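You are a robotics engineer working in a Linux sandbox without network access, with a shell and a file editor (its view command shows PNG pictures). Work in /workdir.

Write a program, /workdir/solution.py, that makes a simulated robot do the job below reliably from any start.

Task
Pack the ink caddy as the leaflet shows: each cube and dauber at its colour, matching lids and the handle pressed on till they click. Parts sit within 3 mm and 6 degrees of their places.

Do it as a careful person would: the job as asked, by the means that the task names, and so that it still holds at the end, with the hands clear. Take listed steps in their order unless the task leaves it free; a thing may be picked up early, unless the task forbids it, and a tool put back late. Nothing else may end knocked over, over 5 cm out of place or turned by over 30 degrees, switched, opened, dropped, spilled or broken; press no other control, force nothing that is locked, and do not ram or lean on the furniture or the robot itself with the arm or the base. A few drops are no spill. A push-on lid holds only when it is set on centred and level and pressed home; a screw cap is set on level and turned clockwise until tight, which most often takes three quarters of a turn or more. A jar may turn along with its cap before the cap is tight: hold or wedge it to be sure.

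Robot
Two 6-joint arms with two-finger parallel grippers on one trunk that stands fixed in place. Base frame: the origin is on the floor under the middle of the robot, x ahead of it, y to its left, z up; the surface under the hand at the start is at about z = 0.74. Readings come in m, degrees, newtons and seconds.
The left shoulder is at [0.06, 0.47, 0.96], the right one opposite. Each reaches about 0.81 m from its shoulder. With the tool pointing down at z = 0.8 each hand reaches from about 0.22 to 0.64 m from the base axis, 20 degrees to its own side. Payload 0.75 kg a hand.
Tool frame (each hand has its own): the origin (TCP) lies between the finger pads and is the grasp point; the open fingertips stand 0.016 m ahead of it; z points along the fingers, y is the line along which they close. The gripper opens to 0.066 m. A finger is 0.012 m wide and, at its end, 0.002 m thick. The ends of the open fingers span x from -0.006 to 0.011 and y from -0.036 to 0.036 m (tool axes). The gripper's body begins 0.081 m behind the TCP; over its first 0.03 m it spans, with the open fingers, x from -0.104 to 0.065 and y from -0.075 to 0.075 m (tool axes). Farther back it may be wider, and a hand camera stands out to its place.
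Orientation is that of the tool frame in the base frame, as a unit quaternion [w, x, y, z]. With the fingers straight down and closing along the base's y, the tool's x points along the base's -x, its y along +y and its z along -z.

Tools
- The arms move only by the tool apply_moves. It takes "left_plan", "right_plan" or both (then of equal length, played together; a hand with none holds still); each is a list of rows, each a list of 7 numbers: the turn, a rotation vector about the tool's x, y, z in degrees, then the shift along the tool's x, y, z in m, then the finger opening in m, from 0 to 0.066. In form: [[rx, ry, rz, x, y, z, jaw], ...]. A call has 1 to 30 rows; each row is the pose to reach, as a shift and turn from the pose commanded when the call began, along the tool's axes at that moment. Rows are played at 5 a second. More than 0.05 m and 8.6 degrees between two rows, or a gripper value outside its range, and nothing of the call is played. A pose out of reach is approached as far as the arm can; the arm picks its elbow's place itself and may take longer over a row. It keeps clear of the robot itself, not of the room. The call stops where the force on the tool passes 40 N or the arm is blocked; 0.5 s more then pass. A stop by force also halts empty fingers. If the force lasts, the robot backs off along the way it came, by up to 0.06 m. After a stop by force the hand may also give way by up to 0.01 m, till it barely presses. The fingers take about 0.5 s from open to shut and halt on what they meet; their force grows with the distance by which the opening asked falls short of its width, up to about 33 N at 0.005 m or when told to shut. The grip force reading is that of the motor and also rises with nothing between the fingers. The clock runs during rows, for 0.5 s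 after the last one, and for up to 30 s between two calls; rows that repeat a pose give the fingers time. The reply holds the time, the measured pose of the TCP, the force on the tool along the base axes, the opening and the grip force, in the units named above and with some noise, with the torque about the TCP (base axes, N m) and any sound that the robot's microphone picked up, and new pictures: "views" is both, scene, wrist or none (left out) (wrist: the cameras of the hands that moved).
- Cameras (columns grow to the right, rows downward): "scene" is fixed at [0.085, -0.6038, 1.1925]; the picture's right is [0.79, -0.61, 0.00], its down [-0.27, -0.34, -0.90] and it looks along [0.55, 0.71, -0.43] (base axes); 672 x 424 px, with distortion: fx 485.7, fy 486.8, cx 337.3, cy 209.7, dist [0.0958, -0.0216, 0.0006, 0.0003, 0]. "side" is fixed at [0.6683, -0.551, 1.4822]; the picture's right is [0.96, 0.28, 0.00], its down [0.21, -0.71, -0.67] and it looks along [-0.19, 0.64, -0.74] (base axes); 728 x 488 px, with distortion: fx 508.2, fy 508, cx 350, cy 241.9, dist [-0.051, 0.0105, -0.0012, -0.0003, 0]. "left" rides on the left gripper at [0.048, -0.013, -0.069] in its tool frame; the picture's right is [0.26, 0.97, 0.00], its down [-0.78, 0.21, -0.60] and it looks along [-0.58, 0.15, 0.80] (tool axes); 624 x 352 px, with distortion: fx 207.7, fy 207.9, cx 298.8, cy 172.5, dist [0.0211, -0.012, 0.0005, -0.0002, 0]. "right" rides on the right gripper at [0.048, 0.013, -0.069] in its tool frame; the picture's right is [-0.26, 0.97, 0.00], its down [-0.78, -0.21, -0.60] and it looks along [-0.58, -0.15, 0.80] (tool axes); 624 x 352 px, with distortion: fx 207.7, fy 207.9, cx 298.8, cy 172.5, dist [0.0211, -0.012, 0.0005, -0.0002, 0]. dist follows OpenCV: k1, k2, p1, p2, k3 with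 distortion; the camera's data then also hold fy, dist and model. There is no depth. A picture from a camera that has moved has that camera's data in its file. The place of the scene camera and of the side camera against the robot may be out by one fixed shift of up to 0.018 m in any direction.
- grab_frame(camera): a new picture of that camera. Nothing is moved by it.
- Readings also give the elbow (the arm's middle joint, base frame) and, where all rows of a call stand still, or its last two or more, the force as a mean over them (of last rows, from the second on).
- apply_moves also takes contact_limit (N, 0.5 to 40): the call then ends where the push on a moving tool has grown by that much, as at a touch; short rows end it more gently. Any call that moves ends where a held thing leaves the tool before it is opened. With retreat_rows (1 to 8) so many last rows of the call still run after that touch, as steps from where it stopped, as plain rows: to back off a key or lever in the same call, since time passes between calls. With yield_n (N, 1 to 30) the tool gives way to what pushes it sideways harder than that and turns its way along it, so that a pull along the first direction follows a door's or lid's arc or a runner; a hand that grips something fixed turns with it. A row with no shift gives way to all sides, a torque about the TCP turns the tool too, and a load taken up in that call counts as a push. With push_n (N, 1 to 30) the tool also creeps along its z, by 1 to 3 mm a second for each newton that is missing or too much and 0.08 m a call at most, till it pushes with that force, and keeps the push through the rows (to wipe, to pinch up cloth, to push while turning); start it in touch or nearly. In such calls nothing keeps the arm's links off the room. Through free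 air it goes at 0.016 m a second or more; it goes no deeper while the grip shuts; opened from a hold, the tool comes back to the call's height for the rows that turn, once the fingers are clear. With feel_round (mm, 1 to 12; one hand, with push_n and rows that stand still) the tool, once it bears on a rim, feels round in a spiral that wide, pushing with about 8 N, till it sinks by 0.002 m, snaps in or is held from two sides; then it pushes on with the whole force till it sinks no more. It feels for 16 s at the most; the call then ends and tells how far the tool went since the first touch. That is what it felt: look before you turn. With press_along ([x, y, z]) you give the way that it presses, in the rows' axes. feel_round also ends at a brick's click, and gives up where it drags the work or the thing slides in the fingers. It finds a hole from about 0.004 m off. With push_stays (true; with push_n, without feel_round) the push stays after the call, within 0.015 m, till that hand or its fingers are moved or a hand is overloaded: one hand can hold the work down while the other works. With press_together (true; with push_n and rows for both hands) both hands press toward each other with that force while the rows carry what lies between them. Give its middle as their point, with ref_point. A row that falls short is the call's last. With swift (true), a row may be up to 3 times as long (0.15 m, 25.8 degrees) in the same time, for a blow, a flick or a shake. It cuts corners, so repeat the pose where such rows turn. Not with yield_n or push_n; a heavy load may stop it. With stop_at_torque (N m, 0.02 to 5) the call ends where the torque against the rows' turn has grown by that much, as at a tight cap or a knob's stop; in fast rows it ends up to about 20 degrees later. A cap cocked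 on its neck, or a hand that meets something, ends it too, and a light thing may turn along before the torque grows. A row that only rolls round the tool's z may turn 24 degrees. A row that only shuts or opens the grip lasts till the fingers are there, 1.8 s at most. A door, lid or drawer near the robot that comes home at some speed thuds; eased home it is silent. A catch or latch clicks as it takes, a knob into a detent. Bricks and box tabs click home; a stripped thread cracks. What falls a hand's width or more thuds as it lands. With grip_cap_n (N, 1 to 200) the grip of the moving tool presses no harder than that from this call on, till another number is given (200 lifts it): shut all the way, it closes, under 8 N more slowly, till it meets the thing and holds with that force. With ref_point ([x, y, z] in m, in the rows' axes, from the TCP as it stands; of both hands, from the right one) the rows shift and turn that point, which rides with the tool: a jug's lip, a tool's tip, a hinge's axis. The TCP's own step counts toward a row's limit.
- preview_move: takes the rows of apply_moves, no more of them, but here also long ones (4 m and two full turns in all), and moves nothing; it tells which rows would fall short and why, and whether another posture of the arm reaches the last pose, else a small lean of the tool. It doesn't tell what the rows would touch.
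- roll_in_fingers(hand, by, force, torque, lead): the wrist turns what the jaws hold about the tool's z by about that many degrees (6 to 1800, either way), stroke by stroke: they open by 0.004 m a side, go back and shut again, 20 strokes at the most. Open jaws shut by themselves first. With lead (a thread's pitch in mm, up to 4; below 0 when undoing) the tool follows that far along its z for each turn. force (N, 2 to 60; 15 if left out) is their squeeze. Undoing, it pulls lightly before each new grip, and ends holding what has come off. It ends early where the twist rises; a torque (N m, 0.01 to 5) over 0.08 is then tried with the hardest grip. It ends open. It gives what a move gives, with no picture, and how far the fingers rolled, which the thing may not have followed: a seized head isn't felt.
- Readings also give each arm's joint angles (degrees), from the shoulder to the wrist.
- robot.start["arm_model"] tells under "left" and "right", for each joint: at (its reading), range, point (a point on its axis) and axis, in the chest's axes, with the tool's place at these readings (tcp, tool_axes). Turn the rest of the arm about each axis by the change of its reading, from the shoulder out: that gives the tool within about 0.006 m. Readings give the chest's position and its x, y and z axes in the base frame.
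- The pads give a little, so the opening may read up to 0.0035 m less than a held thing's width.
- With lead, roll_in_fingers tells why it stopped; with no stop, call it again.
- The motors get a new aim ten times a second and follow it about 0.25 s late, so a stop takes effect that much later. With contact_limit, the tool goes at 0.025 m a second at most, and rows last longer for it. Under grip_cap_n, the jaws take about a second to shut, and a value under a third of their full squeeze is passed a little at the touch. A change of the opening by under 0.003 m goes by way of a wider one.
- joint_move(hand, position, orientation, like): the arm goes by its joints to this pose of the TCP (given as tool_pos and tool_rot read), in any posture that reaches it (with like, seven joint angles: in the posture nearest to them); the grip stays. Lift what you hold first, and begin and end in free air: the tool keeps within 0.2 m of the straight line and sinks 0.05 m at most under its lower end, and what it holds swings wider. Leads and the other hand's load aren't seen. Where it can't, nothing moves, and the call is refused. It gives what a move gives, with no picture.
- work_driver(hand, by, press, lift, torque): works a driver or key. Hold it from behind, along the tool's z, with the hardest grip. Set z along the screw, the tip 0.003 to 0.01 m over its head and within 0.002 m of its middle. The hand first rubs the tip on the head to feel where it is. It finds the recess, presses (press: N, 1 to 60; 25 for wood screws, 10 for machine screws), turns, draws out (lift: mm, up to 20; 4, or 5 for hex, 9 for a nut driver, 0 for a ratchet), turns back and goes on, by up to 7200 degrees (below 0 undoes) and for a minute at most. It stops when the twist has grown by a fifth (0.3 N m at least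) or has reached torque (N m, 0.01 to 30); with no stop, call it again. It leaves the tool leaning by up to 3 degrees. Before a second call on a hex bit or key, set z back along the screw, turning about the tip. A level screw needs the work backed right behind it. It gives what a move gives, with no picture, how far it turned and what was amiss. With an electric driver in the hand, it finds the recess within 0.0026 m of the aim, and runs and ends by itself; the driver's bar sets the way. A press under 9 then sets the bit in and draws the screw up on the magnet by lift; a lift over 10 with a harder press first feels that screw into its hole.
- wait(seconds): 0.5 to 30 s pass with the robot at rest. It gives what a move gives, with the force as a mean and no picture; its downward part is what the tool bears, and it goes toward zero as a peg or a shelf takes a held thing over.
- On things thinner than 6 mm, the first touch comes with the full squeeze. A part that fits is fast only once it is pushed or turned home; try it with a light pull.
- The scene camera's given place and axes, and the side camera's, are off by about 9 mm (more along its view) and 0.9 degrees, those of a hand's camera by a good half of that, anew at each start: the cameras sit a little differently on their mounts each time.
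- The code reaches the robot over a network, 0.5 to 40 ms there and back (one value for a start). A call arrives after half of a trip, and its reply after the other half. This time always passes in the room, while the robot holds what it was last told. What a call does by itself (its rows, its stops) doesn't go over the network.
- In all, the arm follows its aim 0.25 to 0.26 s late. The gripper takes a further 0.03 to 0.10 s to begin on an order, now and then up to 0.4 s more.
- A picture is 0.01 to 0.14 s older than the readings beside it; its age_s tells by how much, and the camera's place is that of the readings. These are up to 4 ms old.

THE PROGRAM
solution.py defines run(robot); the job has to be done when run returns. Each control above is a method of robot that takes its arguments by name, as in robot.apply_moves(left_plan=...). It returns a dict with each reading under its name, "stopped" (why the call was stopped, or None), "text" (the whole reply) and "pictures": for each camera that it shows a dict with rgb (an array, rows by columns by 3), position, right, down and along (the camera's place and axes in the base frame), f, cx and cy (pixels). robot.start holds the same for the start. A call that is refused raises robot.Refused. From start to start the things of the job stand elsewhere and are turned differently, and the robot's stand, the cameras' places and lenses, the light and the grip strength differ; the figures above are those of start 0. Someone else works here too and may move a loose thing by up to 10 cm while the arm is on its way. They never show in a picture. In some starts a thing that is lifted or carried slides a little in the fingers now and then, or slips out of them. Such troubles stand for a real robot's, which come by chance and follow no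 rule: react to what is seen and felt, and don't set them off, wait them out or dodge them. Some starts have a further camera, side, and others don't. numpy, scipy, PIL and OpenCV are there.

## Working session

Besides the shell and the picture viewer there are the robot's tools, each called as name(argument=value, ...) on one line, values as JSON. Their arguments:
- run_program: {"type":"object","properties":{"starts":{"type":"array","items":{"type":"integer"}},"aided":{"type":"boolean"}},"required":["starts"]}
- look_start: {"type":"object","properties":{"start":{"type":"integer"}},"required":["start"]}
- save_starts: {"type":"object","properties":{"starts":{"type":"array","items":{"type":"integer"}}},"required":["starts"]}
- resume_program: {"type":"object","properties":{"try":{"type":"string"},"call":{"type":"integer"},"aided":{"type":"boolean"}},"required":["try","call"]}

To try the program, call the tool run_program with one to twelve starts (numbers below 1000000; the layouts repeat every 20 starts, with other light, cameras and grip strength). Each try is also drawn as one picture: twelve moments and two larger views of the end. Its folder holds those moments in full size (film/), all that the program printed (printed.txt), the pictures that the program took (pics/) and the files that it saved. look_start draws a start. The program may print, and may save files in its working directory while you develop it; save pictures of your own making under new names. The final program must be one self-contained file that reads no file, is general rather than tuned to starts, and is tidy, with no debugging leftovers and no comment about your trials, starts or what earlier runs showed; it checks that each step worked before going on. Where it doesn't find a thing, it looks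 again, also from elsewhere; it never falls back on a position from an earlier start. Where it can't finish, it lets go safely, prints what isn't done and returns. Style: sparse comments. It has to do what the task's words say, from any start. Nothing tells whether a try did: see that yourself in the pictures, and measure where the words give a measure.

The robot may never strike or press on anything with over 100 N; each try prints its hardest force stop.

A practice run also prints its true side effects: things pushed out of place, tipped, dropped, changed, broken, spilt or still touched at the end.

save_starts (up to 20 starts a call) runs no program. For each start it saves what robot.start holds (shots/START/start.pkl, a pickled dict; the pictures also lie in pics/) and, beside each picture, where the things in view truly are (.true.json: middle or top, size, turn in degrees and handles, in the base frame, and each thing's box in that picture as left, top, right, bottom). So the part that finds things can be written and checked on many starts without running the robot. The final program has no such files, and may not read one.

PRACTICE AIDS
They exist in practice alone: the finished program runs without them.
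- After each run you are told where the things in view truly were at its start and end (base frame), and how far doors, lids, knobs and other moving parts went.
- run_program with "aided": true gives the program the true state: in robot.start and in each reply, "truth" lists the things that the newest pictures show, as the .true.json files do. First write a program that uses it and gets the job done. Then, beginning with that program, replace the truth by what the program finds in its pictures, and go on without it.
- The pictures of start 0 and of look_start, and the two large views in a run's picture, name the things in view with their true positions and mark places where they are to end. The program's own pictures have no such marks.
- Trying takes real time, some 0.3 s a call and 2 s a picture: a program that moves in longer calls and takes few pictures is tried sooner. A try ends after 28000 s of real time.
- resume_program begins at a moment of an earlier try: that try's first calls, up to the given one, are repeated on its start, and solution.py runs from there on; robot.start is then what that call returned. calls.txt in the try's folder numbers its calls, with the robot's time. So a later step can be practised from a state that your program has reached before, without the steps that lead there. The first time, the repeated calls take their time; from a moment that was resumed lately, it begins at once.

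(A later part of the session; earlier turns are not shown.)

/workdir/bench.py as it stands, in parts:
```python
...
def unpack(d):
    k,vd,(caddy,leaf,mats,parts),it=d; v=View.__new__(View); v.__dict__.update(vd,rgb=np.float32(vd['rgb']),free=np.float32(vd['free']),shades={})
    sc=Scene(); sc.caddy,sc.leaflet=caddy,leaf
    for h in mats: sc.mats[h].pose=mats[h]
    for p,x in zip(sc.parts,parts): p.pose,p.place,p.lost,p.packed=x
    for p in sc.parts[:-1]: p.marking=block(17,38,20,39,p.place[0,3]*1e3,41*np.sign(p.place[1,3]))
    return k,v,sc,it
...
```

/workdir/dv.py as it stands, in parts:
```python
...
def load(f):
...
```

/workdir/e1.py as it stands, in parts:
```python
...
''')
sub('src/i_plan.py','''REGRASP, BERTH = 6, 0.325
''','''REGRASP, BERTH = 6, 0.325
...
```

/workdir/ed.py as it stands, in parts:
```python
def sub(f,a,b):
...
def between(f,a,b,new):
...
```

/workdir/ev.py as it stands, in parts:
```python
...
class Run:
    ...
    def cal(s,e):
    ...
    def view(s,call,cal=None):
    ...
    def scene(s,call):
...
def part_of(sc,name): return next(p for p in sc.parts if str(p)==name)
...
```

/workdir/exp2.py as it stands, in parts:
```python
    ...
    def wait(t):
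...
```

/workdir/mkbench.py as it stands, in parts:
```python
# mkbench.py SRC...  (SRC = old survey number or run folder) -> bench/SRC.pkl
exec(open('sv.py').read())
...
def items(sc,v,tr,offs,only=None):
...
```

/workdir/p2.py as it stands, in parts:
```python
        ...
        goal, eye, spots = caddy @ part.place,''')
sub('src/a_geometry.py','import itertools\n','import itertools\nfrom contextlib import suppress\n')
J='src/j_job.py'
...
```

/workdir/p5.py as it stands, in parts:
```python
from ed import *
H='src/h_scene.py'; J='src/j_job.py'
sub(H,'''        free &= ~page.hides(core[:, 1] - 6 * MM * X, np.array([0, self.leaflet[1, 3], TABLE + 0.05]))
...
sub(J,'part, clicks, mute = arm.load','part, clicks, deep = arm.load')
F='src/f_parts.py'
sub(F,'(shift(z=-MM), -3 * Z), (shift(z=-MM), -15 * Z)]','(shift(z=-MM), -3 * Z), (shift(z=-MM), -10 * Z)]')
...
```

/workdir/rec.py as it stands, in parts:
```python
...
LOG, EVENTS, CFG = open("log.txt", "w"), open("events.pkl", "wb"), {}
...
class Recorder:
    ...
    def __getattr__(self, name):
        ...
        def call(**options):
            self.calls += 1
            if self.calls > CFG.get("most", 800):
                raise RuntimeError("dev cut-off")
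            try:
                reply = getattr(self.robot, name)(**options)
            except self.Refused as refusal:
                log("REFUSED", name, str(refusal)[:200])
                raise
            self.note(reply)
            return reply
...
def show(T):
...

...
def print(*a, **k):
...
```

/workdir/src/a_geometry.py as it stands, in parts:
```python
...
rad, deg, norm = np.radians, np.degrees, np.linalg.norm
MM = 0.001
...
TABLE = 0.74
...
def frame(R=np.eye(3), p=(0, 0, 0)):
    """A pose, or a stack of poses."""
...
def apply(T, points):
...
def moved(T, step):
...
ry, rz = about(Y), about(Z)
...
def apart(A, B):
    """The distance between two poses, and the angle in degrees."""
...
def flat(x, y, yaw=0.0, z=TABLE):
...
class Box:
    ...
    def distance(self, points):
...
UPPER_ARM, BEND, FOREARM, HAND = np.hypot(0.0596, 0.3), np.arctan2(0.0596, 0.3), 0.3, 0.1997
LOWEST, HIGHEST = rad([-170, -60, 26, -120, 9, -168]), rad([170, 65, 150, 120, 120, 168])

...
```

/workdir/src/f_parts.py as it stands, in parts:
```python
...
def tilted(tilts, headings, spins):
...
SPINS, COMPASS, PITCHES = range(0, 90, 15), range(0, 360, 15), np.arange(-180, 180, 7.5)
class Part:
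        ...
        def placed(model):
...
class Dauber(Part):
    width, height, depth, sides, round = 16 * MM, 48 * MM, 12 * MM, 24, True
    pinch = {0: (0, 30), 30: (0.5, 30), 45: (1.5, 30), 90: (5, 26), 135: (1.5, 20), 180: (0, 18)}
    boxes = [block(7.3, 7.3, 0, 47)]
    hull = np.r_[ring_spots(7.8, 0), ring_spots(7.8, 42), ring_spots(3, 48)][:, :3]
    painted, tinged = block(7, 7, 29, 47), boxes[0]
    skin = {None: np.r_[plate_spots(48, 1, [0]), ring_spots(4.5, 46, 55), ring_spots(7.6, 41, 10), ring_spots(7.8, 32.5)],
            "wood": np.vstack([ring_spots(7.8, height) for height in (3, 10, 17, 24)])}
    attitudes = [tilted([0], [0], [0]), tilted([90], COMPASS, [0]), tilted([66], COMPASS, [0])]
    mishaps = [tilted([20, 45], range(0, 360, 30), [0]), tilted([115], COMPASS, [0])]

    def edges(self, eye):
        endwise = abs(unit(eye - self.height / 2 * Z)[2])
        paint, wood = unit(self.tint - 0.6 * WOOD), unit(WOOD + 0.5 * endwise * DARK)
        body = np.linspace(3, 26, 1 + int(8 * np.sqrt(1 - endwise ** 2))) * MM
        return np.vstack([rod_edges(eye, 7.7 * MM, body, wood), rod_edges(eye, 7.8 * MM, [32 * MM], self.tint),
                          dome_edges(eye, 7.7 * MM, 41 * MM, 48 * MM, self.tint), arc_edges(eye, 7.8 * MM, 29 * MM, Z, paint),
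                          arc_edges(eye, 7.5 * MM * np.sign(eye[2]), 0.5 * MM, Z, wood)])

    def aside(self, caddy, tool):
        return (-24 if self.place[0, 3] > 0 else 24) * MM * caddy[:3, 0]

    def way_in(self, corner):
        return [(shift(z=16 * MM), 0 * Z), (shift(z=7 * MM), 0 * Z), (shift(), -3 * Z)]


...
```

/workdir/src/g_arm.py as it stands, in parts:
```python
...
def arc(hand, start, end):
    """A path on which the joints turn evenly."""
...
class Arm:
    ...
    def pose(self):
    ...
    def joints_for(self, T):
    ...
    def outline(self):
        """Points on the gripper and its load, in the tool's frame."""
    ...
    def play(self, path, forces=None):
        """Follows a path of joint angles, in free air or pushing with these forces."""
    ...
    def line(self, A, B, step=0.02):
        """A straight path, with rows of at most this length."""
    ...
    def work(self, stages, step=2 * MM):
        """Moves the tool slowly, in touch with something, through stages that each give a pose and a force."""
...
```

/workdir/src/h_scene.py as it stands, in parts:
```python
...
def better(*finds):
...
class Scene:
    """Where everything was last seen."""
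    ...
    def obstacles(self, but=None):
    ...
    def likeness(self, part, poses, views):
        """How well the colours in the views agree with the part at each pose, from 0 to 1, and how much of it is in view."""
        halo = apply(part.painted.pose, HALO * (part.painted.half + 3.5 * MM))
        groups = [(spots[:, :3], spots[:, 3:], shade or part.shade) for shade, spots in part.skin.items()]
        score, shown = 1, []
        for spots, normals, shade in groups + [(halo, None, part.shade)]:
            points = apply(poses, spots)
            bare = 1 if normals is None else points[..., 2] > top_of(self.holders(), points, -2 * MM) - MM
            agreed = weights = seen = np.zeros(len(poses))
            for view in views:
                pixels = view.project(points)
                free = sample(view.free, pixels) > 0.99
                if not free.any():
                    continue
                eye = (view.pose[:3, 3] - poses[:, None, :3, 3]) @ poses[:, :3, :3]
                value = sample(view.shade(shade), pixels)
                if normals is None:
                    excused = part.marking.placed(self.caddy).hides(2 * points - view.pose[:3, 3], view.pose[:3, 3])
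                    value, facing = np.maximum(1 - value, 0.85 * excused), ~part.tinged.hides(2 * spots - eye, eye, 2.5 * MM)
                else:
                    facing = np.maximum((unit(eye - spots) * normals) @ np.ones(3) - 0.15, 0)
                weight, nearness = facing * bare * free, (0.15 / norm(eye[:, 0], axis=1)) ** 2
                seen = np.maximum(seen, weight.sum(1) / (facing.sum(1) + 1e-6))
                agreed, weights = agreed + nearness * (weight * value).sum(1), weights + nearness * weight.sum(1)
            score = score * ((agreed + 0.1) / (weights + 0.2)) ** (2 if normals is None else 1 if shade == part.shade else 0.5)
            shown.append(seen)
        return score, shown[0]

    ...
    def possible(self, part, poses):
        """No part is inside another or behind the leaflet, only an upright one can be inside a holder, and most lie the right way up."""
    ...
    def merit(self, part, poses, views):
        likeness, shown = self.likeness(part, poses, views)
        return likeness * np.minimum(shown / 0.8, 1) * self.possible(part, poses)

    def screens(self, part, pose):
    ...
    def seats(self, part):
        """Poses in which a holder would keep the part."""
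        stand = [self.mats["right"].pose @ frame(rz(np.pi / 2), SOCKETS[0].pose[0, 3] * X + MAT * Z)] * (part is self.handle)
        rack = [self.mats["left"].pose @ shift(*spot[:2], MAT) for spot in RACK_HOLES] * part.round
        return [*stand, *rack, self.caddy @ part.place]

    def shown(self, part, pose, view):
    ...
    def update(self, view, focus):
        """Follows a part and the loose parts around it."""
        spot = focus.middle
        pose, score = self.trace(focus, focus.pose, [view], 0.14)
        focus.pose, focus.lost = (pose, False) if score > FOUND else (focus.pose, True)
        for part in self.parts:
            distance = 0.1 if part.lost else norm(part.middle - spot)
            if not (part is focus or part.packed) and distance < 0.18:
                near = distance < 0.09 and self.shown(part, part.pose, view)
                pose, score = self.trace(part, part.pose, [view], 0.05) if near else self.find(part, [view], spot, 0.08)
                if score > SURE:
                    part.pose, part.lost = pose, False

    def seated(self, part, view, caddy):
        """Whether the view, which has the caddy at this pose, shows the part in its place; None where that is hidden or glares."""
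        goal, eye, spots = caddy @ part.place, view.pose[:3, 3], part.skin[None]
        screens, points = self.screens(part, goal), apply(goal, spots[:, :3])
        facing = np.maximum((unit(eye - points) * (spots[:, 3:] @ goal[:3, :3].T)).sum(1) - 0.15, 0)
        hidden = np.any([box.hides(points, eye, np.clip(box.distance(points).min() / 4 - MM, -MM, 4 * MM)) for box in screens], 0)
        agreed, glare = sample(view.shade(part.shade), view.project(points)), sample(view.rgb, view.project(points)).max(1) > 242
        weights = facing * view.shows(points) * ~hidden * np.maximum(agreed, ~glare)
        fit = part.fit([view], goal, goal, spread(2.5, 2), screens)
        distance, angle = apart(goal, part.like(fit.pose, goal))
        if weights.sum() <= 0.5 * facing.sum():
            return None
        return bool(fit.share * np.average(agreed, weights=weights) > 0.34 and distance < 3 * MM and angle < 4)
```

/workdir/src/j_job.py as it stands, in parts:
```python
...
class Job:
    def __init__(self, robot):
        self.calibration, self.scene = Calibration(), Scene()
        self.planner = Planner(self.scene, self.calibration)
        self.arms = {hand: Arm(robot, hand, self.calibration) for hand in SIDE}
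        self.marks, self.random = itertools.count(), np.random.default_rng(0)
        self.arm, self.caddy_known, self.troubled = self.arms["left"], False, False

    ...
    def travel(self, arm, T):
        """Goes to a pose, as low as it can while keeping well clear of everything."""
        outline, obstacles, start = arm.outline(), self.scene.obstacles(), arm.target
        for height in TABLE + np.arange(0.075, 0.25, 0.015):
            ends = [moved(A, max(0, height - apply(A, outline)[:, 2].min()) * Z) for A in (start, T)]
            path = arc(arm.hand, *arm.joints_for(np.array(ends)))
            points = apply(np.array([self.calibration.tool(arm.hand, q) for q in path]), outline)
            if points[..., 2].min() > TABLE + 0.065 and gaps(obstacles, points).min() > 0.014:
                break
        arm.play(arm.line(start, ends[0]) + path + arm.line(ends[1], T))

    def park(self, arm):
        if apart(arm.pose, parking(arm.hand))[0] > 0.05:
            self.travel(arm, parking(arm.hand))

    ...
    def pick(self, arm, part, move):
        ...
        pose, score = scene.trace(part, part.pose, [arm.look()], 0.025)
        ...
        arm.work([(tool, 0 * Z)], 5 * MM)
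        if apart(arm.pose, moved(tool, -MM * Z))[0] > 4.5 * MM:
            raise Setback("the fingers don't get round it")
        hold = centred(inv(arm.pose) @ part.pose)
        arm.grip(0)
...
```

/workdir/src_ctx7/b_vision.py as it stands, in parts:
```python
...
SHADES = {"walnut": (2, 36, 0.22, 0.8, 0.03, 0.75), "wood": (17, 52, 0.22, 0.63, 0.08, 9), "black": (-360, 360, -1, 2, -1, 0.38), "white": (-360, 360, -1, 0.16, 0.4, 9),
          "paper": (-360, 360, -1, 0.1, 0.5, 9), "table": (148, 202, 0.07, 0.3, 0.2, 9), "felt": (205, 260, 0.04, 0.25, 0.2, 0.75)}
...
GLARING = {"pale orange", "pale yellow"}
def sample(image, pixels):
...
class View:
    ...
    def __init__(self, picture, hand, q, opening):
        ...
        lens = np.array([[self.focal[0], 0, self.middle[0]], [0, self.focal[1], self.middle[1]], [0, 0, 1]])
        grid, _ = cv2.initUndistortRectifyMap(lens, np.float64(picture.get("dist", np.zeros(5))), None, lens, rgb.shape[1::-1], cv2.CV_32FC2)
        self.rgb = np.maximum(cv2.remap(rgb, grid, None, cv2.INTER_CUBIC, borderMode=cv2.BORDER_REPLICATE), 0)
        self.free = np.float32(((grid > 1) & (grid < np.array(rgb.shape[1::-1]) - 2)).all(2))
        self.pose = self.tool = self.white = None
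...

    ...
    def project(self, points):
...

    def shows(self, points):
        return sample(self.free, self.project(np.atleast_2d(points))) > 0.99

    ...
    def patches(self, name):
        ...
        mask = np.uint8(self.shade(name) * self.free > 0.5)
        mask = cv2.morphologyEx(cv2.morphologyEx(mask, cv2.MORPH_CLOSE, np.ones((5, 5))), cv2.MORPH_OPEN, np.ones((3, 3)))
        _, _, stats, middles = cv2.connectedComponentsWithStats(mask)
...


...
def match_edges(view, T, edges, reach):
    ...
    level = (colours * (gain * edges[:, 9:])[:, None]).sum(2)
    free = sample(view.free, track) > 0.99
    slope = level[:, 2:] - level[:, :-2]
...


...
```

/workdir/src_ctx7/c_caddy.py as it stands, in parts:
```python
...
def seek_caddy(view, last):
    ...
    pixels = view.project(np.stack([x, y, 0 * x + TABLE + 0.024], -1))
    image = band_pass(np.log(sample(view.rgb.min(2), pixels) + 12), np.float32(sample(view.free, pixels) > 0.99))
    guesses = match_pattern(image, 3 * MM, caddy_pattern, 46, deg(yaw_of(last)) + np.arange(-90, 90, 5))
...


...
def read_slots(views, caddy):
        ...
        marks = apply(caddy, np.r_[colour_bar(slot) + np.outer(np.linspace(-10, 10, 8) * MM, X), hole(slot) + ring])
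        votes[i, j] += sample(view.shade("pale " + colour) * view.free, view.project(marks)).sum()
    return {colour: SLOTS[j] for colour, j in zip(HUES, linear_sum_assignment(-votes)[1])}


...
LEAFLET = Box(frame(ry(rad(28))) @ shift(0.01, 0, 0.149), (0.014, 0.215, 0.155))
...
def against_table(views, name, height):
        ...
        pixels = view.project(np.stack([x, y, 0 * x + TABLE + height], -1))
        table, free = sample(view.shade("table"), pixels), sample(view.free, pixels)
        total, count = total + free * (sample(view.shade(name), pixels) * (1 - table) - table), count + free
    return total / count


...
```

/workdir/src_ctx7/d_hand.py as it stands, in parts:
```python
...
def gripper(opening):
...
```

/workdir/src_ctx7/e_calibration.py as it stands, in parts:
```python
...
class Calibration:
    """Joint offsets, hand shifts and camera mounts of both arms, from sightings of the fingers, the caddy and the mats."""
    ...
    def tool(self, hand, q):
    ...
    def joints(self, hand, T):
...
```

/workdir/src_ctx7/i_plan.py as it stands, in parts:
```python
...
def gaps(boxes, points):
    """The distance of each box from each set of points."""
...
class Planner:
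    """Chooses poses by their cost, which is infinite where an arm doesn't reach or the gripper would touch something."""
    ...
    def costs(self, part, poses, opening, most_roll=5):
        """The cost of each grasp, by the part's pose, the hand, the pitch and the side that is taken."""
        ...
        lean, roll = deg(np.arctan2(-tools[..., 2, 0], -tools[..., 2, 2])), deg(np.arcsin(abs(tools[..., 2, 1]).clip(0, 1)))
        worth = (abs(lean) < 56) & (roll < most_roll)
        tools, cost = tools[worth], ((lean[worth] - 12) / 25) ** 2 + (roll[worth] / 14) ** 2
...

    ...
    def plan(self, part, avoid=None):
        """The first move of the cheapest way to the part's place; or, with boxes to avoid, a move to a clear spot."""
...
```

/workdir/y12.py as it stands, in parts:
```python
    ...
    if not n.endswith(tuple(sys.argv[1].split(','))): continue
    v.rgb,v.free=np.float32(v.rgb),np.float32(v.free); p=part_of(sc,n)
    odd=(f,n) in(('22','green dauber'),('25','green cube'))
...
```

```bash
cd /workdir && cat > p6.py <<'EOF'
from ed import *
B='src/b_vision.py'; C='src/c_caddy.py'; H='src/h_scene.py'; J='src/j_job.py'
sub(B,'self.free = np.float32(((grid > 1) & (grid < np.array(rgb.shape[1::-1]) - 2)).all(2))','self.free = 255 * np.uint8(((grid > 1) & (grid < np.array(rgb.shape[1::-1]) - 2)).all(2))')
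between(B,'''    def shows(self, points):''','''        mask = cv2.morphologyEx(cv2.morphologyEx(mask''','''    def usable(self, pixels):
        return sample(self.free, pixels) > 252

    def shows(self, points):
        return self.usable(self.project(np.atleast_2d(points)))

    def shade(self, name):
        """How well each pixel has this colour, from 0 to 255."""
        if name not in self.shades:
            hue, saturation, value = cv2.split(cv2.cvtColor(self.rgb / np.float32(self.white), cv2.COLOR_RGB2HSV))
            hue[hue > 310] -= 360
            limits, degree = list(SHADES[name]), 255.0
            if name in GLARING:
                glare = self.rgb[..., 0] > 249
                limits[:3] = limits[0] + 5 * glare, limits[1] + 15 * glare, limits[2] - 0.1 * glare
            for level, low, high, soft in zip((hue, saturation, value), limits[::2], limits[1::2], (4, 0.08, 0.1)):
                degree = degree * np.clip(0.5 + np.minimum(level - low, high - level) / soft, 0, 1)
            self.shades[name] = np.uint8(degree)
        return self.shades[name]

    def has(self, name, pixels):
        return sample(self.shade(name), pixels) / 255

    def patches(self, name):
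        """Middle and area of each patch of this colour."""
        mask = np.uint8(self.shade(name) & self.free > 127)
''')
sub(B,'free = sample(view.free, track) > 0.99','free = view.usable(track)')
sub(C,'np.float32(sample(view.free, pixels) > 0.99))','np.float32(view.usable(pixels)))')
sub(C,'votes[i, j] += sample(view.shade("pale " + colour) * view.free, view.project(marks)).sum()','votes[i, j] += view.has("pale " + colour, view.project(marks)) @ view.shows(marks)')
sub(C,'table, free = sample(view.shade("table"), pixels), sample(view.free, pixels)','table, free = view.has("table", pixels), view.usable(pixels)')
sub(C,'(sample(view.shade(name), pixels) * (1 - table) - table)','(view.has(name, pixels) * (1 - table) - table)')
sub(H,'free = sample(view.free, pixels) > 0.99','free = view.usable(pixels)')
sub(H,'value = sample(view.shade(shade), pixels)','value = view.has(shade, pixels)')
sub(H,'sample(view.shade(part.shade), view.project(points)), sample','view.has(part.shade, view.project(points)), sample')
sub(H,'''        return likeness * np.minimum(shown / 0.8, 1) * self.possible(part, poses)
''','''        looks, merit = likeness * np.minimum(shown / 0.8, 1), np.zeros(len(poses))
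        best = np.argsort(-looks)[:20]
        merit[best] = looks[best] * self.possible(part, poses[best])
        return merit
''')
sub(J,'''                part.pose, part.lost = pose, False

    def search''','''                part.pose, part.lost = pose, False
            self.robot.wait(seconds=0.5)

    def search''')
sub(J,'''        self.calibration, self.scene = Calibration(), Scene()
''','''        self.robot, self.calibration, self.scene = robot, Calibration(), Scene()
''')
sub('bench.py',"free=np.float32(vd['free'])","free=np.uint8(np.float32(vd['free'])*255)")
sub('y12.py',"np.float32(v.free)","np.uint8(np.float32(v.free)*255)")
EOF
python p6.py; OMP_NUM_THREADS=1 python z2.py 025_start31 | cut -c1-900 & OMP_NUM_THREADS=1 python z2.py 025_start20 | cut -c1-900; wait; OMP_NUM_THREADS=1 python z4.py | cut -c1-150
```

```text
rss 107.992
16 rss 163.136
red cube 0.87 [0. 0.]; orange cube 0.74 [0.   0.05]; yellow cube 0.78 [0.   0.62]; green cube 0.73 [0. 0.]; blue cube 0.81 [0. 0.]; purple cube 0.66 [0. 0.]; red lid 0.78 [0. 0.]; orange lid 0.72 [0. 0.]; yellow lid 0.69 [0. 0.]; green lid 0.76 [0. 0.]; blue lid 0.69 [0. 0.]; purple lid 0.72 [0.   0.15]; red dauber 0.75 [0. 0.]; orange dauber 0.6 [0. 0.]; yellow dauber 0.78 [0. 0.]; green dauber 0.7 [0. 0.]; blue dauber 0.68 [0. 0.]; purple dauber 0.57 [0. 0.]; 
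rss 232.356 cpu 55.983744558
rss 111.572
16 rss 169.364
red cube 0.72 [0. 0.]; orange cube 0.86 [0. 0.]; yellow cube 0.75 [0.   0.23]; green cube 0.83 [0. 0.]; blue cube 0.84 [0.   0.04]; purple cube 0.71 [0. 0.]; red lid 0.7 [0. 0.]; orange lid 0.57 [0.   0.24]; yellow lid 0.64 [0. 0.]; green lid 0.78 [0. 0.]; blue lid 0.75 [0. 0.]; purple lid 0.78 [0.   0.21]; red dauber 0.35 None; orange dauber 0.61 [0.   0.02]; yellow dauber 0.56 [0. 0.]; green dauber 0.4 [0. 0.]; blue dauber 0.66 [0. 0.]; purple dauber 0.67 [0. 0.]; 
rss 238.88 cpu 59.681057627
423 0.218 [[271.61 132.91]] [ True] 0.83 [767.67 343.44 739.75] [ 0.01 -0.01 -0.  ] [1.]
427 0.22 [[263.69 127.11]] [ True] 0.76 [768.54 344.16 740.59] [-0.06  0.02 -0.  ] [1.]
740 0.22 [[268.37 131.47]] [ True] 0.86 [769.16 343.8  740.06] [-0.01  0.01 -0.  ] [1.]
319 0.22 [[265.93 128.66]] [ True] 0.84 [769.95 344.01 740.22] [-0.02  0.04 -0.  ] [1.]
370 0.22 [[267.64 131.35]] [ True] 0.83 [767.74 343.58 739.74] [-0.   -0.01  0.  ] [1.]
323 0.221 [[276.17 132.01]] [ True] 0.79 [767.51 343.28 739.74] [-0.01  0.01 -0.  ] [1.]
476 0.221 [[269.7  128.13]] [ True] 0.83 [768.08 343.53 739.9 ] [0.04 0.01 0.  ] [1.]
484 0.223 [[283.74  90.46]] [ True] 0.76 [766.02 342.3  739.63] [ 0.01 -0.08 -0.  ] [1.]
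748 0.223 [[292.29  89.22]] [ True] 0.68 [766.52 344.35 739.72] [ 0.07  0.03 -0.  ] [1.]
382 0.23 [[283.68  98.26]] [ True] 0.65 [766.95 344.07 739.52] [ 0.   -0.01  0.  ] [1.]
331 0.233 [[251.67  91.95]] [ True] 0.77 [766.05 342.05 739.48] [ 0.02 -0.05 -0.  ] [1.]
699 0.24 [[277.17 105.56]] [ True] 0.74 [766.12 341.67 739.61] [ 0.02 -0.05  0.  ] [1.]
[664. 104. 740.] [ 0.   0.  -1.5]
```

```bash
cd /workdir && cat > z5.py <<'EOF'
from ev import *
r=Run('025_start20'); e=[e for e in r.events if e['kind']=='advance'][-1]; sc=r.scene(e['call']+1); pl=Planner(sc,r.cal(e))
p=part_of(sc,'red dauber'); p.pose,p.lost=flat(.767,.343),False
m=pl.plan(p)
if m:
    T=m.source@p.grasps[m.pitch]; print(m.hand,PITCHES[m.pitch],m.opening,m.packs,'tool z',T[:3,2],'y',T[:3,1],'x',T[:3,0],deg(pl.calibration.joints(m.hand,T)),show(m.target))
    print(gaps([LEAFLET.placed(sc.leaflet)],apply(T[None],gripper(m.opening))))
    c=pl.costs(p,p.pose[None],.029,32)[0,0]; print([(PITCHES[i],15*j,round(c[i,j],1)) for i,j in zip(*np.where(np.isfinite(c)))])
else: print(None)
EOF
OMP_NUM_THREADS=1 python z5.py | sed 's/np.float64//g; s/np.int64//g' | cut -c1-900; grep -B7 -A9 SETBACK runs/025_start31/log.txt | cut -c1-190
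```

```text
left 52.5 0.029 False tool z [ 0.69 -0.4  -0.61] y [0.5  0.87 0.  ] x [-0.53  0.3  -0.79] [  6.13  64.42  52.17  52.73  24.68 -71.25] [340. 300. 740.] [ 0.  0. 60.]
[[1.  ]
 [0.01]]
[((52.5), (330), (5.0))]
 232  607.1   140     held 0.84 [-0.9 -0.  -1. ][-0.3 -0.4  0. ]
 234  613.5   140     work miss [-1.4 -1.2  1.2] [-3.5, 0.6, 14.3]
 237  619.7   140 advance yellow lid 2 caddy [333.3  23.2]
 237  619.7   140   move yellow lid right pitch 30.0 open 46 from [535.5 -86.1 752.6] tilt 21 lean 9 PACK lean 30
 239  626.0   141     update  [-0.7 -0.6  0.4][0.5 0.1 0.4] err [ 5.  -3.7  1.3] tilt 21/21 []
 241  629.7   141     close 0.87 [-0.2  0.2  0.4][-0.   0.3 -0.1] err [ 4.7 -3.6  1.8] tilt 22/21
 243  635.3   141     work miss [2.4 2.5 4.7] [0.6, 2.4, 1.6]
 243  635.3   141   SETBACK yellow lid, the fingers don't get round it
 245  640.0   141 advance yellow lid 3 caddy [333.3  23.2]
 245  640.0   141   move yellow lid right pitch 30.0 open 46 from [535.7 -86.6 753.8] tilt 22 lean 9 PACK lean 30
 247  642.6   141     update  [ 0.  -0.3 -0.2][ 0.2 -0.1  0.2] err [ 5.  -3.7  1.6] tilt 22/21 []
 249  646.5   142     close 0.86 [-0.1  0.1  0.3][-0.2  0.1 -0.2] err [ 4.9 -3.7  2. ] tilt 22/21
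 251  651.9   142     work miss [0.3 0.3 1.1] [-9.3, -6.7, 1.6]
 252  653.9   142     gripped 0.032
 255  662.0   142     held 0.97 [-0.2 -0.   0.7][ 0.1 -0.  -0. ]
 257  664.9   142     held 0.91 [-0.4 -0.1  0.5][-0.1  0.1 -0.2]
 259  669.8   142     settled [0.1 0.2 1.2]
--
 401 1052.3   173     work miss [-0.4 -0.4 -0.7] [-2.8, 3.1, 3.8]
 402 1054.2   173     gripped 0.0145
 406 1067.9   174     held 0.71 [ 0.2  0.1 -0.2][ 0.1  1.  -0.1]
 408 1074.5   174     work miss [ 0.7 -0.2  2.2] [-5.4, 2.2, 13.4]
 411 1080.8   174 advance orange dauber 3 caddy [332.4  22.8]
 411 1080.8   175   move orange dauber left pitch 7.5 open 29 from [340. 300. 764.] tilt 0 lean 7 PACK lean 7
 414 1091.4   176     update  [13.7  5.   2.6][  7.4 -18.4   0. ] err [14.3 -1.4  1.2] tilt 20/0 ['orange dauber moved 7']
 414 1091.4   176   SETBACK orange dauber, things are not as they were last seen
 416 1097.8   176 advance orange dauber 4 caddy [332.4  22.8]
 416 1097.8   177   move orange dauber left pitch -7.5 open 29 from [346.3 298.6 765.2] tilt 20 lean 12 PACK lean -7
 418 1102.0   178     update  [-1.   4.8  0.6][ 6.4  1.5 -0. ] err [14.4  0.8  1.5] tilt 20/0 []
 420 1106.4   179     close 0.60 [-13.3  -5.7   2.4][-8.6 18.2  0. ] err [8.3 0.1 0.3] tilt 0/0
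 420 1106.4   179   SETBACK orange dauber, it is not as it seemed
 422 1113.1   179 advance yellow dauber 1 caddy [332.4  22.8]
 422 1113.1   180   move yellow dauber left pitch 30.0 open 29 from [718.2 333.1 764. ] tilt 0 lean 30 PACK lean 30
 424 1119.5   180     update  [-0.6  1.   0.1][-0.   0.1 -0. ] err [ 9.9 -3.7  0.1] tilt 0/0 []
 426 1123.4   181     close 0.75 [ 0.1 -0.2  0.4][-0.3  0.1 -0. ] err [10.  -3.8  0.5] tilt 0/0
 428 1129.4   181     work miss [-0.7 -0.4  0.3] [1.8, 0.6, 2.1]
 429 1131.2   181     gripped 0.0146
 433 1143.3   182     held 0.78 [-0.9 -0.  -0.3][-0.3  0.1  0.2]
 435 1149.3   182     settled [ 0.2  0.2 -0.3]
 436 1152.2   182     work [0.6 0.1 8.7][ 0.2 -0.2  0.4] [-2.6, 1.3, 3.5]
--
 441 1161.3   182     seatfit yellow dauber 0.85 [-0.7 -0.8 -0.6][-0.   0.3  0. ]
 441 1161.3   182     packed yellow dauber err [ 6.7 -0.3  0. ] tilt 0/0
 441 1161.3   182 advance green dauber 1 caddy [333.2  23.1]
 441 1161.3   183   move green dauber left pitch 22.5 open 29 from [651.5 189.6 764.5] tilt 0 lean 23 PACK lean 23
 443 1168.9   183     update  [0.  0.6 0.2][-0.1 -0.  -0. ] err [ 7.8 -3.8  0.7] tilt 0/0 []
 445 1172.8   184     close 0.69 [-0.5 -0.1  0.7][-0.1 -0.  -0. ] err [ 7.3 -3.6  1.4] tilt 0/0
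 447 1178.8   184     work miss [-2.   2.1 -4.5] [-5.0, 1.2, 2.2]
 447 1178.8   184   SETBACK green dauber, the fingers don't get round it
 449 1183.4   184 advance green dauber 2 caddy [333.2  23.1]
 449 1183.4   185   move green dauber left pitch 22.5 open 29 from [651.3 190.4 765.4] tilt 0 lean 23 PACK lean 23
 451 1186.8   186     update  [-0.2 -0.2 -0.2][ 0.  -0.1 -0. ] err [ 7.1 -3.7  1.2] tilt 0/0 []
 453 1191.2   187     close 0.69 [0.  0.7 0. ][-0. -0.  0.] err [ 7.4 -3.1  1.2] tilt 0/0
 455 1197.2   187     work miss [-1.2  0.6 -1.8] [-3.1, 1.1, 1.8]
 456 1199.2   187     gripped 0.0147
 459 1208.9   188     held 0.76 [ 0.  -0.  -0.8][-0.5  1.2  0.2]
 460 1213.0   188     settled [ 0.2  0.5 -1.5]
 461 1215.6   188     work [-0.5 -0.1  8. ][-0.1  0.1 -0.1] [0.4, -1.0, 2.0]
--
 577 1522.0   206     not seated red lid None
 577 1522.0   206     seatfit green lid 0.35 [-0.8 -0.6  0.5][ 0.  -0.  -0.4]
 577 1522.0   206     not seated green lid False
 577 1522.0   206     not seated green dauber None
 577 1522.0   206     not seated blue dauber None
 577 1522.0   206     not seated purple dauber None
 580 1536.6   207   doubts []
 581 1544.8   207   SETBACK The caddy is packed.
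 581 1544.8   207 end
```

```bash
cd /workdir && python - <<'EOF'
import pickle,json,glob,numpy as np
s=pickle.load(open('shots/0/start.pkl','rb'))
m=s['arm_model']['left']; print([j['range'] for j in m['joints']] if 'joints' in m else m)
rows=[]
for k in range(20):
    t=json.load(open(glob.glob(f'shots/{k}/pics/*scene.true.json')[0])); t=t if isinstance(t,list) else t.get('things',t)
    seen={}
    for f in glob.glob(f'shots/{k}/pics/*.true.json'):
        t=json.load(open(f)); t=t if isinstance(t,list) else t.get('things',t)
        for o in t: seen[o['name']]=o
    far=sorted([(round(float(np.hypot(o['centre'][0]-.06,abs(o['centre'][1])-.47)),3),n,o['centre'][:2],o.get('tilt')) for n,o in seen.items() if 'caddy' not in n])[-2:]
    print(k,far)
EOF
```

```text
{'at': [39.19, 1.98, 0.0, 94.28, 0.07, 84.45, 39.09], 'range': [[-175.0, 175.0], [-104.0, 70.0], [0.0, 0.0], [2.0, 178.0], [-175.0, 175.0], [-105.0, 126.0], [-175.0, 175.0]], 'point': [[0.06, 0.47, -0.048], [0.06, 0.47, 0.0], [0.06, 0.47, 0.0], [0.1142, 0.4258, 0.2978], [0.2683, 0.3002, 0.2759], [0.3453, 0.2374, 0.265], [0.3442, 0.2381, 0.1603]], 'axis': [[0.0, 0.0, -1.0], [0.6319, 0.775, 0.0], [0.0, 0.0, 0.0], [0.6319, 0.775, 0.0], [-0.7704, 0.6282, 0.1091], [0.6318, 0.7751, -0.0012], [0.0104, -0.0069, 0.9999]], 'slides': [False, False, False, False, False, False, False], 'tcp': [0.3433, 0.2388, 0.0653], 'tool_axes': [[-1.0, 0.0009, 0.0096], [0.001, 1.0, 0.0069], [-0.0096, 0.0069, -0.9999]]}
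0 [(0.647, 'yellow lid', [0.578, -0.083], 18), (0.715, 'red dauber', [0.763, 0.341], 0)]
1 [(0.64, 'blue dauber', [0.692, 0.37], 0), (0.689, 'purple dauber', [0.73, 0.311], 0)]
2 [(0.606, 'yellow lid', [0.559, -0.127], 0), (0.619, 'green dauber', [0.62, 0.207], 0)]
3 [(0.625, 'yellow dauber', [0.659, 0.292], 0), (0.64, 'orange dauber', [0.645, 0.211], 0)]
4 [(0.62, 'purple dauber', [0.651, 0.281], 0), (0.634, 'green dauber', [0.646, 0.227], 0)]
5 [(0.638, 'purple dauber', [0.65, 0.227], 90), (0.653, 'orange dauber', [0.621, 0.136], 0)]
6 [(0.618, 'purple dauber', [0.656, 0.306], 0), (0.665, 'green dauber', [0.65, 0.163], 0)]
7 [(0.611, 'yellow dauber', [0.647, 0.3], 0), (0.64, 'green dauber', [0.655, 0.234], 90)]
8 [(0.661, 'blue dauber', [0.703, 0.315], 0), (0.662, 'red dauber', [0.717, 0.387], 0)]
9 [(0.606, 'orange dauber', [0.595, 0.185], 0), (0.616, 'blue dauber', [0.659, 0.327], 0)]
10 [(0.63, 'purple dauber', [0.651, 0.252], 90), (0.658, 'orange dauber', [0.654, 0.186], 0)]
11 [(0.646, 'green dauber', [0.644, 0.194], 0), (0.661, 'yellow dauber', [0.708, 0.339], 0)]
12 [(0.604, 'orange dauber', [0.635, 0.286], 0), (0.643, 'blue dauber', [0.696, 0.375], 0)]
13 [(0.674, 'yellow dauber', [0.722, 0.341], 0), (0.695, 'orange dauber', [0.659, 0.118], 0)]
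14 [(0.618, 'purple dauber', [0.657, 0.311], 0), (0.624, 'orange dauber', [0.617, 0.189], 0)]
15 [(0.633, 'green dauber', [0.65, 0.241], 0), (0.681, 'blue dauber', [0.721, 0.308], 0)]
16 [(0.62, 'purple dauber', [0.654, 0.291], 0), (0.64, 'orange dauber', [0.652, 0.228], 0)]
17 [(0.613, 'purple dauber', [0.656, 0.327], 0), (0.622, 'green dauber', [0.608, 0.175], 90)]
18 [(0.605, 'purple dauber', [0.652, 0.346], 0), (0.65, 'green dauber', [0.649, 0.194], 0)]
19 [(0.638, 'green dauber', [0.654, 0.238], 90), (0.72, 'blue dauber', [0.767, 0.334], 0)]
```

```bash
cd /workdir && cat > z5.py <<'EOF'
from ev import *
import w5
for name in ('0','19'):
    if name=='0':
        r=Run('025_start20'); e=[e for e in r.events if e['kind']=='advance'][-1]; sc=r.scene(e['call']+1); cal=r.cal(e)
        p=part_of(sc,'red dauber'); p.pose,p.lost=flat(.765,.342),False
    else:
        c,caddy,leaf,mats,parts=pickle.load(open(f'v/w2_39.pkl','rb')); cal=Calibration(); cal.__dict__.update(c); sc=Scene(); sc.leaflet=leaf; p=part_of(sc,'blue dauber'); p.pose=flat(.767,.334)
    print(name,show(sc.leaflet))
    for pitch in (30,37.5,45,52.5,60,67.5):
        out=[]
        for h in (0,-15,-22.5,-30,-37.5,-45,-60):
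            T=p.pose@frame(rz(rad(h)))@p.grasps[list(PITCHES).index(pitch)]
            q=deg(cal.joints('left',np.array([T,moved(T,.06*Z)]))); pts=apply(T[None],gripper(.029)); sweep=np.concatenate([pts+k*Z for k in(0,.02,.05)],1)
            out.append(f"{h}: q2 {q[:,1].max():.0f} q3 {q[:,2].min():.0f} q5 {q[:,4].min():.0f} gap {LEAFLET.placed(sc.leaflet).distance(sweep).min()*1e3:.0f}/{(pts[...,2].min()-TABLE)*1e3:.0f}")
        print(pitch,' | '.join(out))
EOF
sed -i '/^import w5/d' z5.py; OMP_NUM_THREADS=1 python z5.py
```

```text
0 [664. 104. 740.] [ 0.   0.  -1.5]
30 0: q2 74 q3 21 q5 56 gap -14/27 | -15: q2 74 q3 21 q5 56 gap -12/27 | -22.5: q2 74 q3 21 q5 56 gap -11/27 | -30: q2 74 q3 21 q5 58 gap -14/27 | -37.5: q2 74 q3 21 q5 60 gap -14/27 | -45: q2 74 q3 21 q5 63 gap -14/27 | -60: q2 74 q3 21 q5 70 gap -12/27
37.5 0: q2 69 q3 34 q5 40 gap -14/27 | -15: q2 68 q3 36 q5 38 gap -10/27 | -22.5: q2 69 q3 33 q5 41 gap -13/27 | -30: q2 72 q3 27 q5 47 gap -12/27 | -37.5: q2 76 q3 21 q5 54 gap -14/27 | -45: q2 76 q3 21 q5 58 gap -9/27 | -60: q2 76 q3 21 q5 67 gap -11/27
45 0: q2 64 q3 49 q5 25 gap -13/26 | -15: q2 63 q3 51 q5 22 gap -8/26 | -22.5: q2 64 q3 49 q5 26 gap -8/26 | -30: q2 66 q3 45 q5 32 gap -4/26 | -37.5: q2 69 q3 38 q5 40 gap -0/26 | -45: q2 76 q3 25 q5 51 gap 4/26 | -60: q2 77 q3 21 q5 64 gap 5/26
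52.5 0: q2 62 q3 58 q5 14 gap -12/20 | -15: q2 61 q3 59 q5 9 gap -3/20 | -22.5: q2 62 q3 57 q5 16 gap 1/20 | -30: q2 64 q3 53 q5 24 gap 8/20 | -37.5: q2 67 q3 47 q5 33 gap 11/20 | -45: q2 71 q3 37 q5 43 gap 12/20 | -60: q2 79 q3 21 q5 62 gap 16/20
60 0: q2 62 q3 63 q5 12 gap -14/7 | -15: q2 61 q3 64 q5 6 gap -2/7 | -22.5: q2 62 q3 62 q5 15 gap 5/7 | -30: q2 64 q3 59 q5 23 gap 9/7 | -37.5: q2 67 q3 53 q5 31 gap 12/7 | -45: q2 71 q3 43 q5 41 gap 13/7 | -60: q2 82 q3 21 q5 61 gap 16/7
67.5 0: q2 63 q3 66 q5 18 gap -14/-6 | -15: q2 63 q3 67 q5 14 gap -2/-6 | -22.5: q2 63 q3 65 q5 19 gap 7/-6 | -30: q2 65 q3 62 q5 26 gap 10/-6 | -37.5: q2 68 q3 55 q5 34 gap 12/-6 | -45: q2 72 q3 46 q5 42 gap 14/-6 | -60: q2 84 q3 21 q5 61 gap 16/-6
19 [716.  92. 740.] [ 0.   0.  -1.5]
30 0: q2 74 q3 21 q5 55 gap -2/27 | -15: q2 74 q3 21 q5 54 gap -2/27 | -22.5: q2 74 q3 21 q5 55 gap -2/27 | -30: q2 74 q3 21 q5 57 gap 2/27 | -37.5: q2 74 q3 21 q5 59 gap -1/27 | -45: q2 74 q3 21 q5 62 gap 2/27 | -60: q2 74 q3 21 q5 68 gap -0/27
37.5 0: q2 70 q3 31 q5 41 gap -1/27 | -15: q2 69 q3 33 q5 39 gap 3/27 | -22.5: q2 70 q3 30 q5 41 gap 6/27 | -30: q2 74 q3 22 q5 47 gap 8/27 | -37.5: q2 75 q3 21 q5 52 gap 10/27 | -45: q2 75 q3 21 q5 56 gap 13/27 | -60: q2 75 q3 21 q5 65 gap 13/27
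45 0: q2 64 q3 48 q5 25 gap -1/26 | -15: q2 63 q3 49 q5 22 gap 6/26 | -22.5: q2 64 q3 47 q5 26 gap 7/26 | -30: q2 67 q3 43 q5 32 gap 10/26 | -37.5: q2 70 q3 35 q5 40 gap 12/26 | -45: q2 77 q3 21 q5 51 gap 13/26 | -60: q2 77 q3 21 q5 62 gap 15/26
52.5 0: q2 62 q3 57 q5 14 gap -2/20 | -15: q2 61 q3 58 q5 9 gap 6/20 | -22.5: q2 62 q3 56 q5 15 gap 9/20 | -30: q2 64 q3 52 q5 23 gap 11/20 | -37.5: q2 67 q3 45 q5 32 gap 12/20 | -45: q2 72 q3 35 q5 42 gap 13/20 | -60: q2 79 q3 21 q5 60 gap 15/20
60 0: q2 62 q3 62 q5 12 gap -2/7 | -15: q2 61 q3 64 q5 4 gap 7/7 | -22.5: q2 62 q3 62 q5 13 gap 10/7 | -30: q2 64 q3 58 q5 21 gap 11/7 | -37.5: q2 67 q3 51 q5 30 gap 12/7 | -45: q2 71 q3 42 q5 39 gap 13/7 | -60: q2 81 q3 21 q5 59 gap 15/7
67.5 0: q2 63 q3 65 q5 16 gap -2/-6 | -15: q2 63 q3 67 q5 12 gap 6/-6 | -22.5: q2 63 q3 65 q5 17 gap 11/-6 | -30: q2 65 q3 61 q5 24 gap 11/-6 | -37.5: q2 68 q3 54 q5 32 gap 12/-6 | -45: q2 72 q3 45 q5 40 gap 13/-6 | -60: q2 83 q3 21 q5 59 gap 15/-6
```

```bash
cd /workdir && cat > p7.py <<'EOF'
from ed import *
H='src/h_scene.py'; J='src/j_job.py'; F='src/f_parts.py'
sub('src/a_geometry.py','rad([170, 65, 150','rad([170, 68, 150')
sub('src/i_plan.py','(abs(lean) < 56)','(abs(lean) < 62)')
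sub(F,'mishaps = [tilted([20, 45], range(0, 360, 30), [0]), tilted([115], COMPASS, [0])]','mishaps = [tilted([45], range(0, 360, 30), [0]), tilted([115], COMPASS, [0])]')
sub(H,'''        return [*stand, *rack, self.caddy @ part.place]
''','''        askew = self.caddy @ part.place @ frame(tilted([15], range(0, 360, 45), [0]), part.depth / 2 * Z)
        return [*stand, *rack, self.caddy @ part.place, *(askew if part.handled else [])]
''')
sub(H,'''        """Poses in which a holder would keep the part."""''','''        """Poses in which a holder would keep the part, or in which it may be stuck."""''')
between(J,'''        outline, obstacles, start = arm.outline()''','''    def park(''','''        outline, obstacles, start, best = arm.outline(), self.scene.obstacles(), arm.target, (None, -np.inf)
        for height in TABLE + np.arange(0.075, 0.25, 0.015):
            ends = [moved(A, max(0, height - apply(A, outline)[:, 2].min()) * Z) for A in (start, T)]
            path = arc(arm.hand, *arm.joints_for(np.array(ends)))
            points = apply(np.array([self.calibration.tool(arm.hand, q) for q in path]), outline)
            room = min(points[..., 2].min() - TABLE - 0.05, gaps(obstacles, points).min())
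            best = better(best, (arm.line(start, ends[0]) + path + arm.line(ends[1], T), room - height / 50))
            if room > 0.014:
                break
        arm.play(best[0])

''')
sub(J,'''        if apart(arm.pose, moved(tool, -MM * Z))[0] > 4.5 * MM:
''','''        miss = (tool - arm.pose)[:3, 3]
        if 2.5 * MM < norm(miss) < 7 * MM:
            arm.work([(moved(tool, 0.7 * miss), 0 * Z)], 5 * MM)
        if apart(arm.pose, moved(tool, -MM * Z))[0] > 4.5 * MM:
''')
sub('rec.py','''            if self.calls > CFG.get("most", 800):''','''            if self.calls > CFG.get("most", 850):''')
EOF
python p7.py; ./mk.sh
```

```text
(no output)
```

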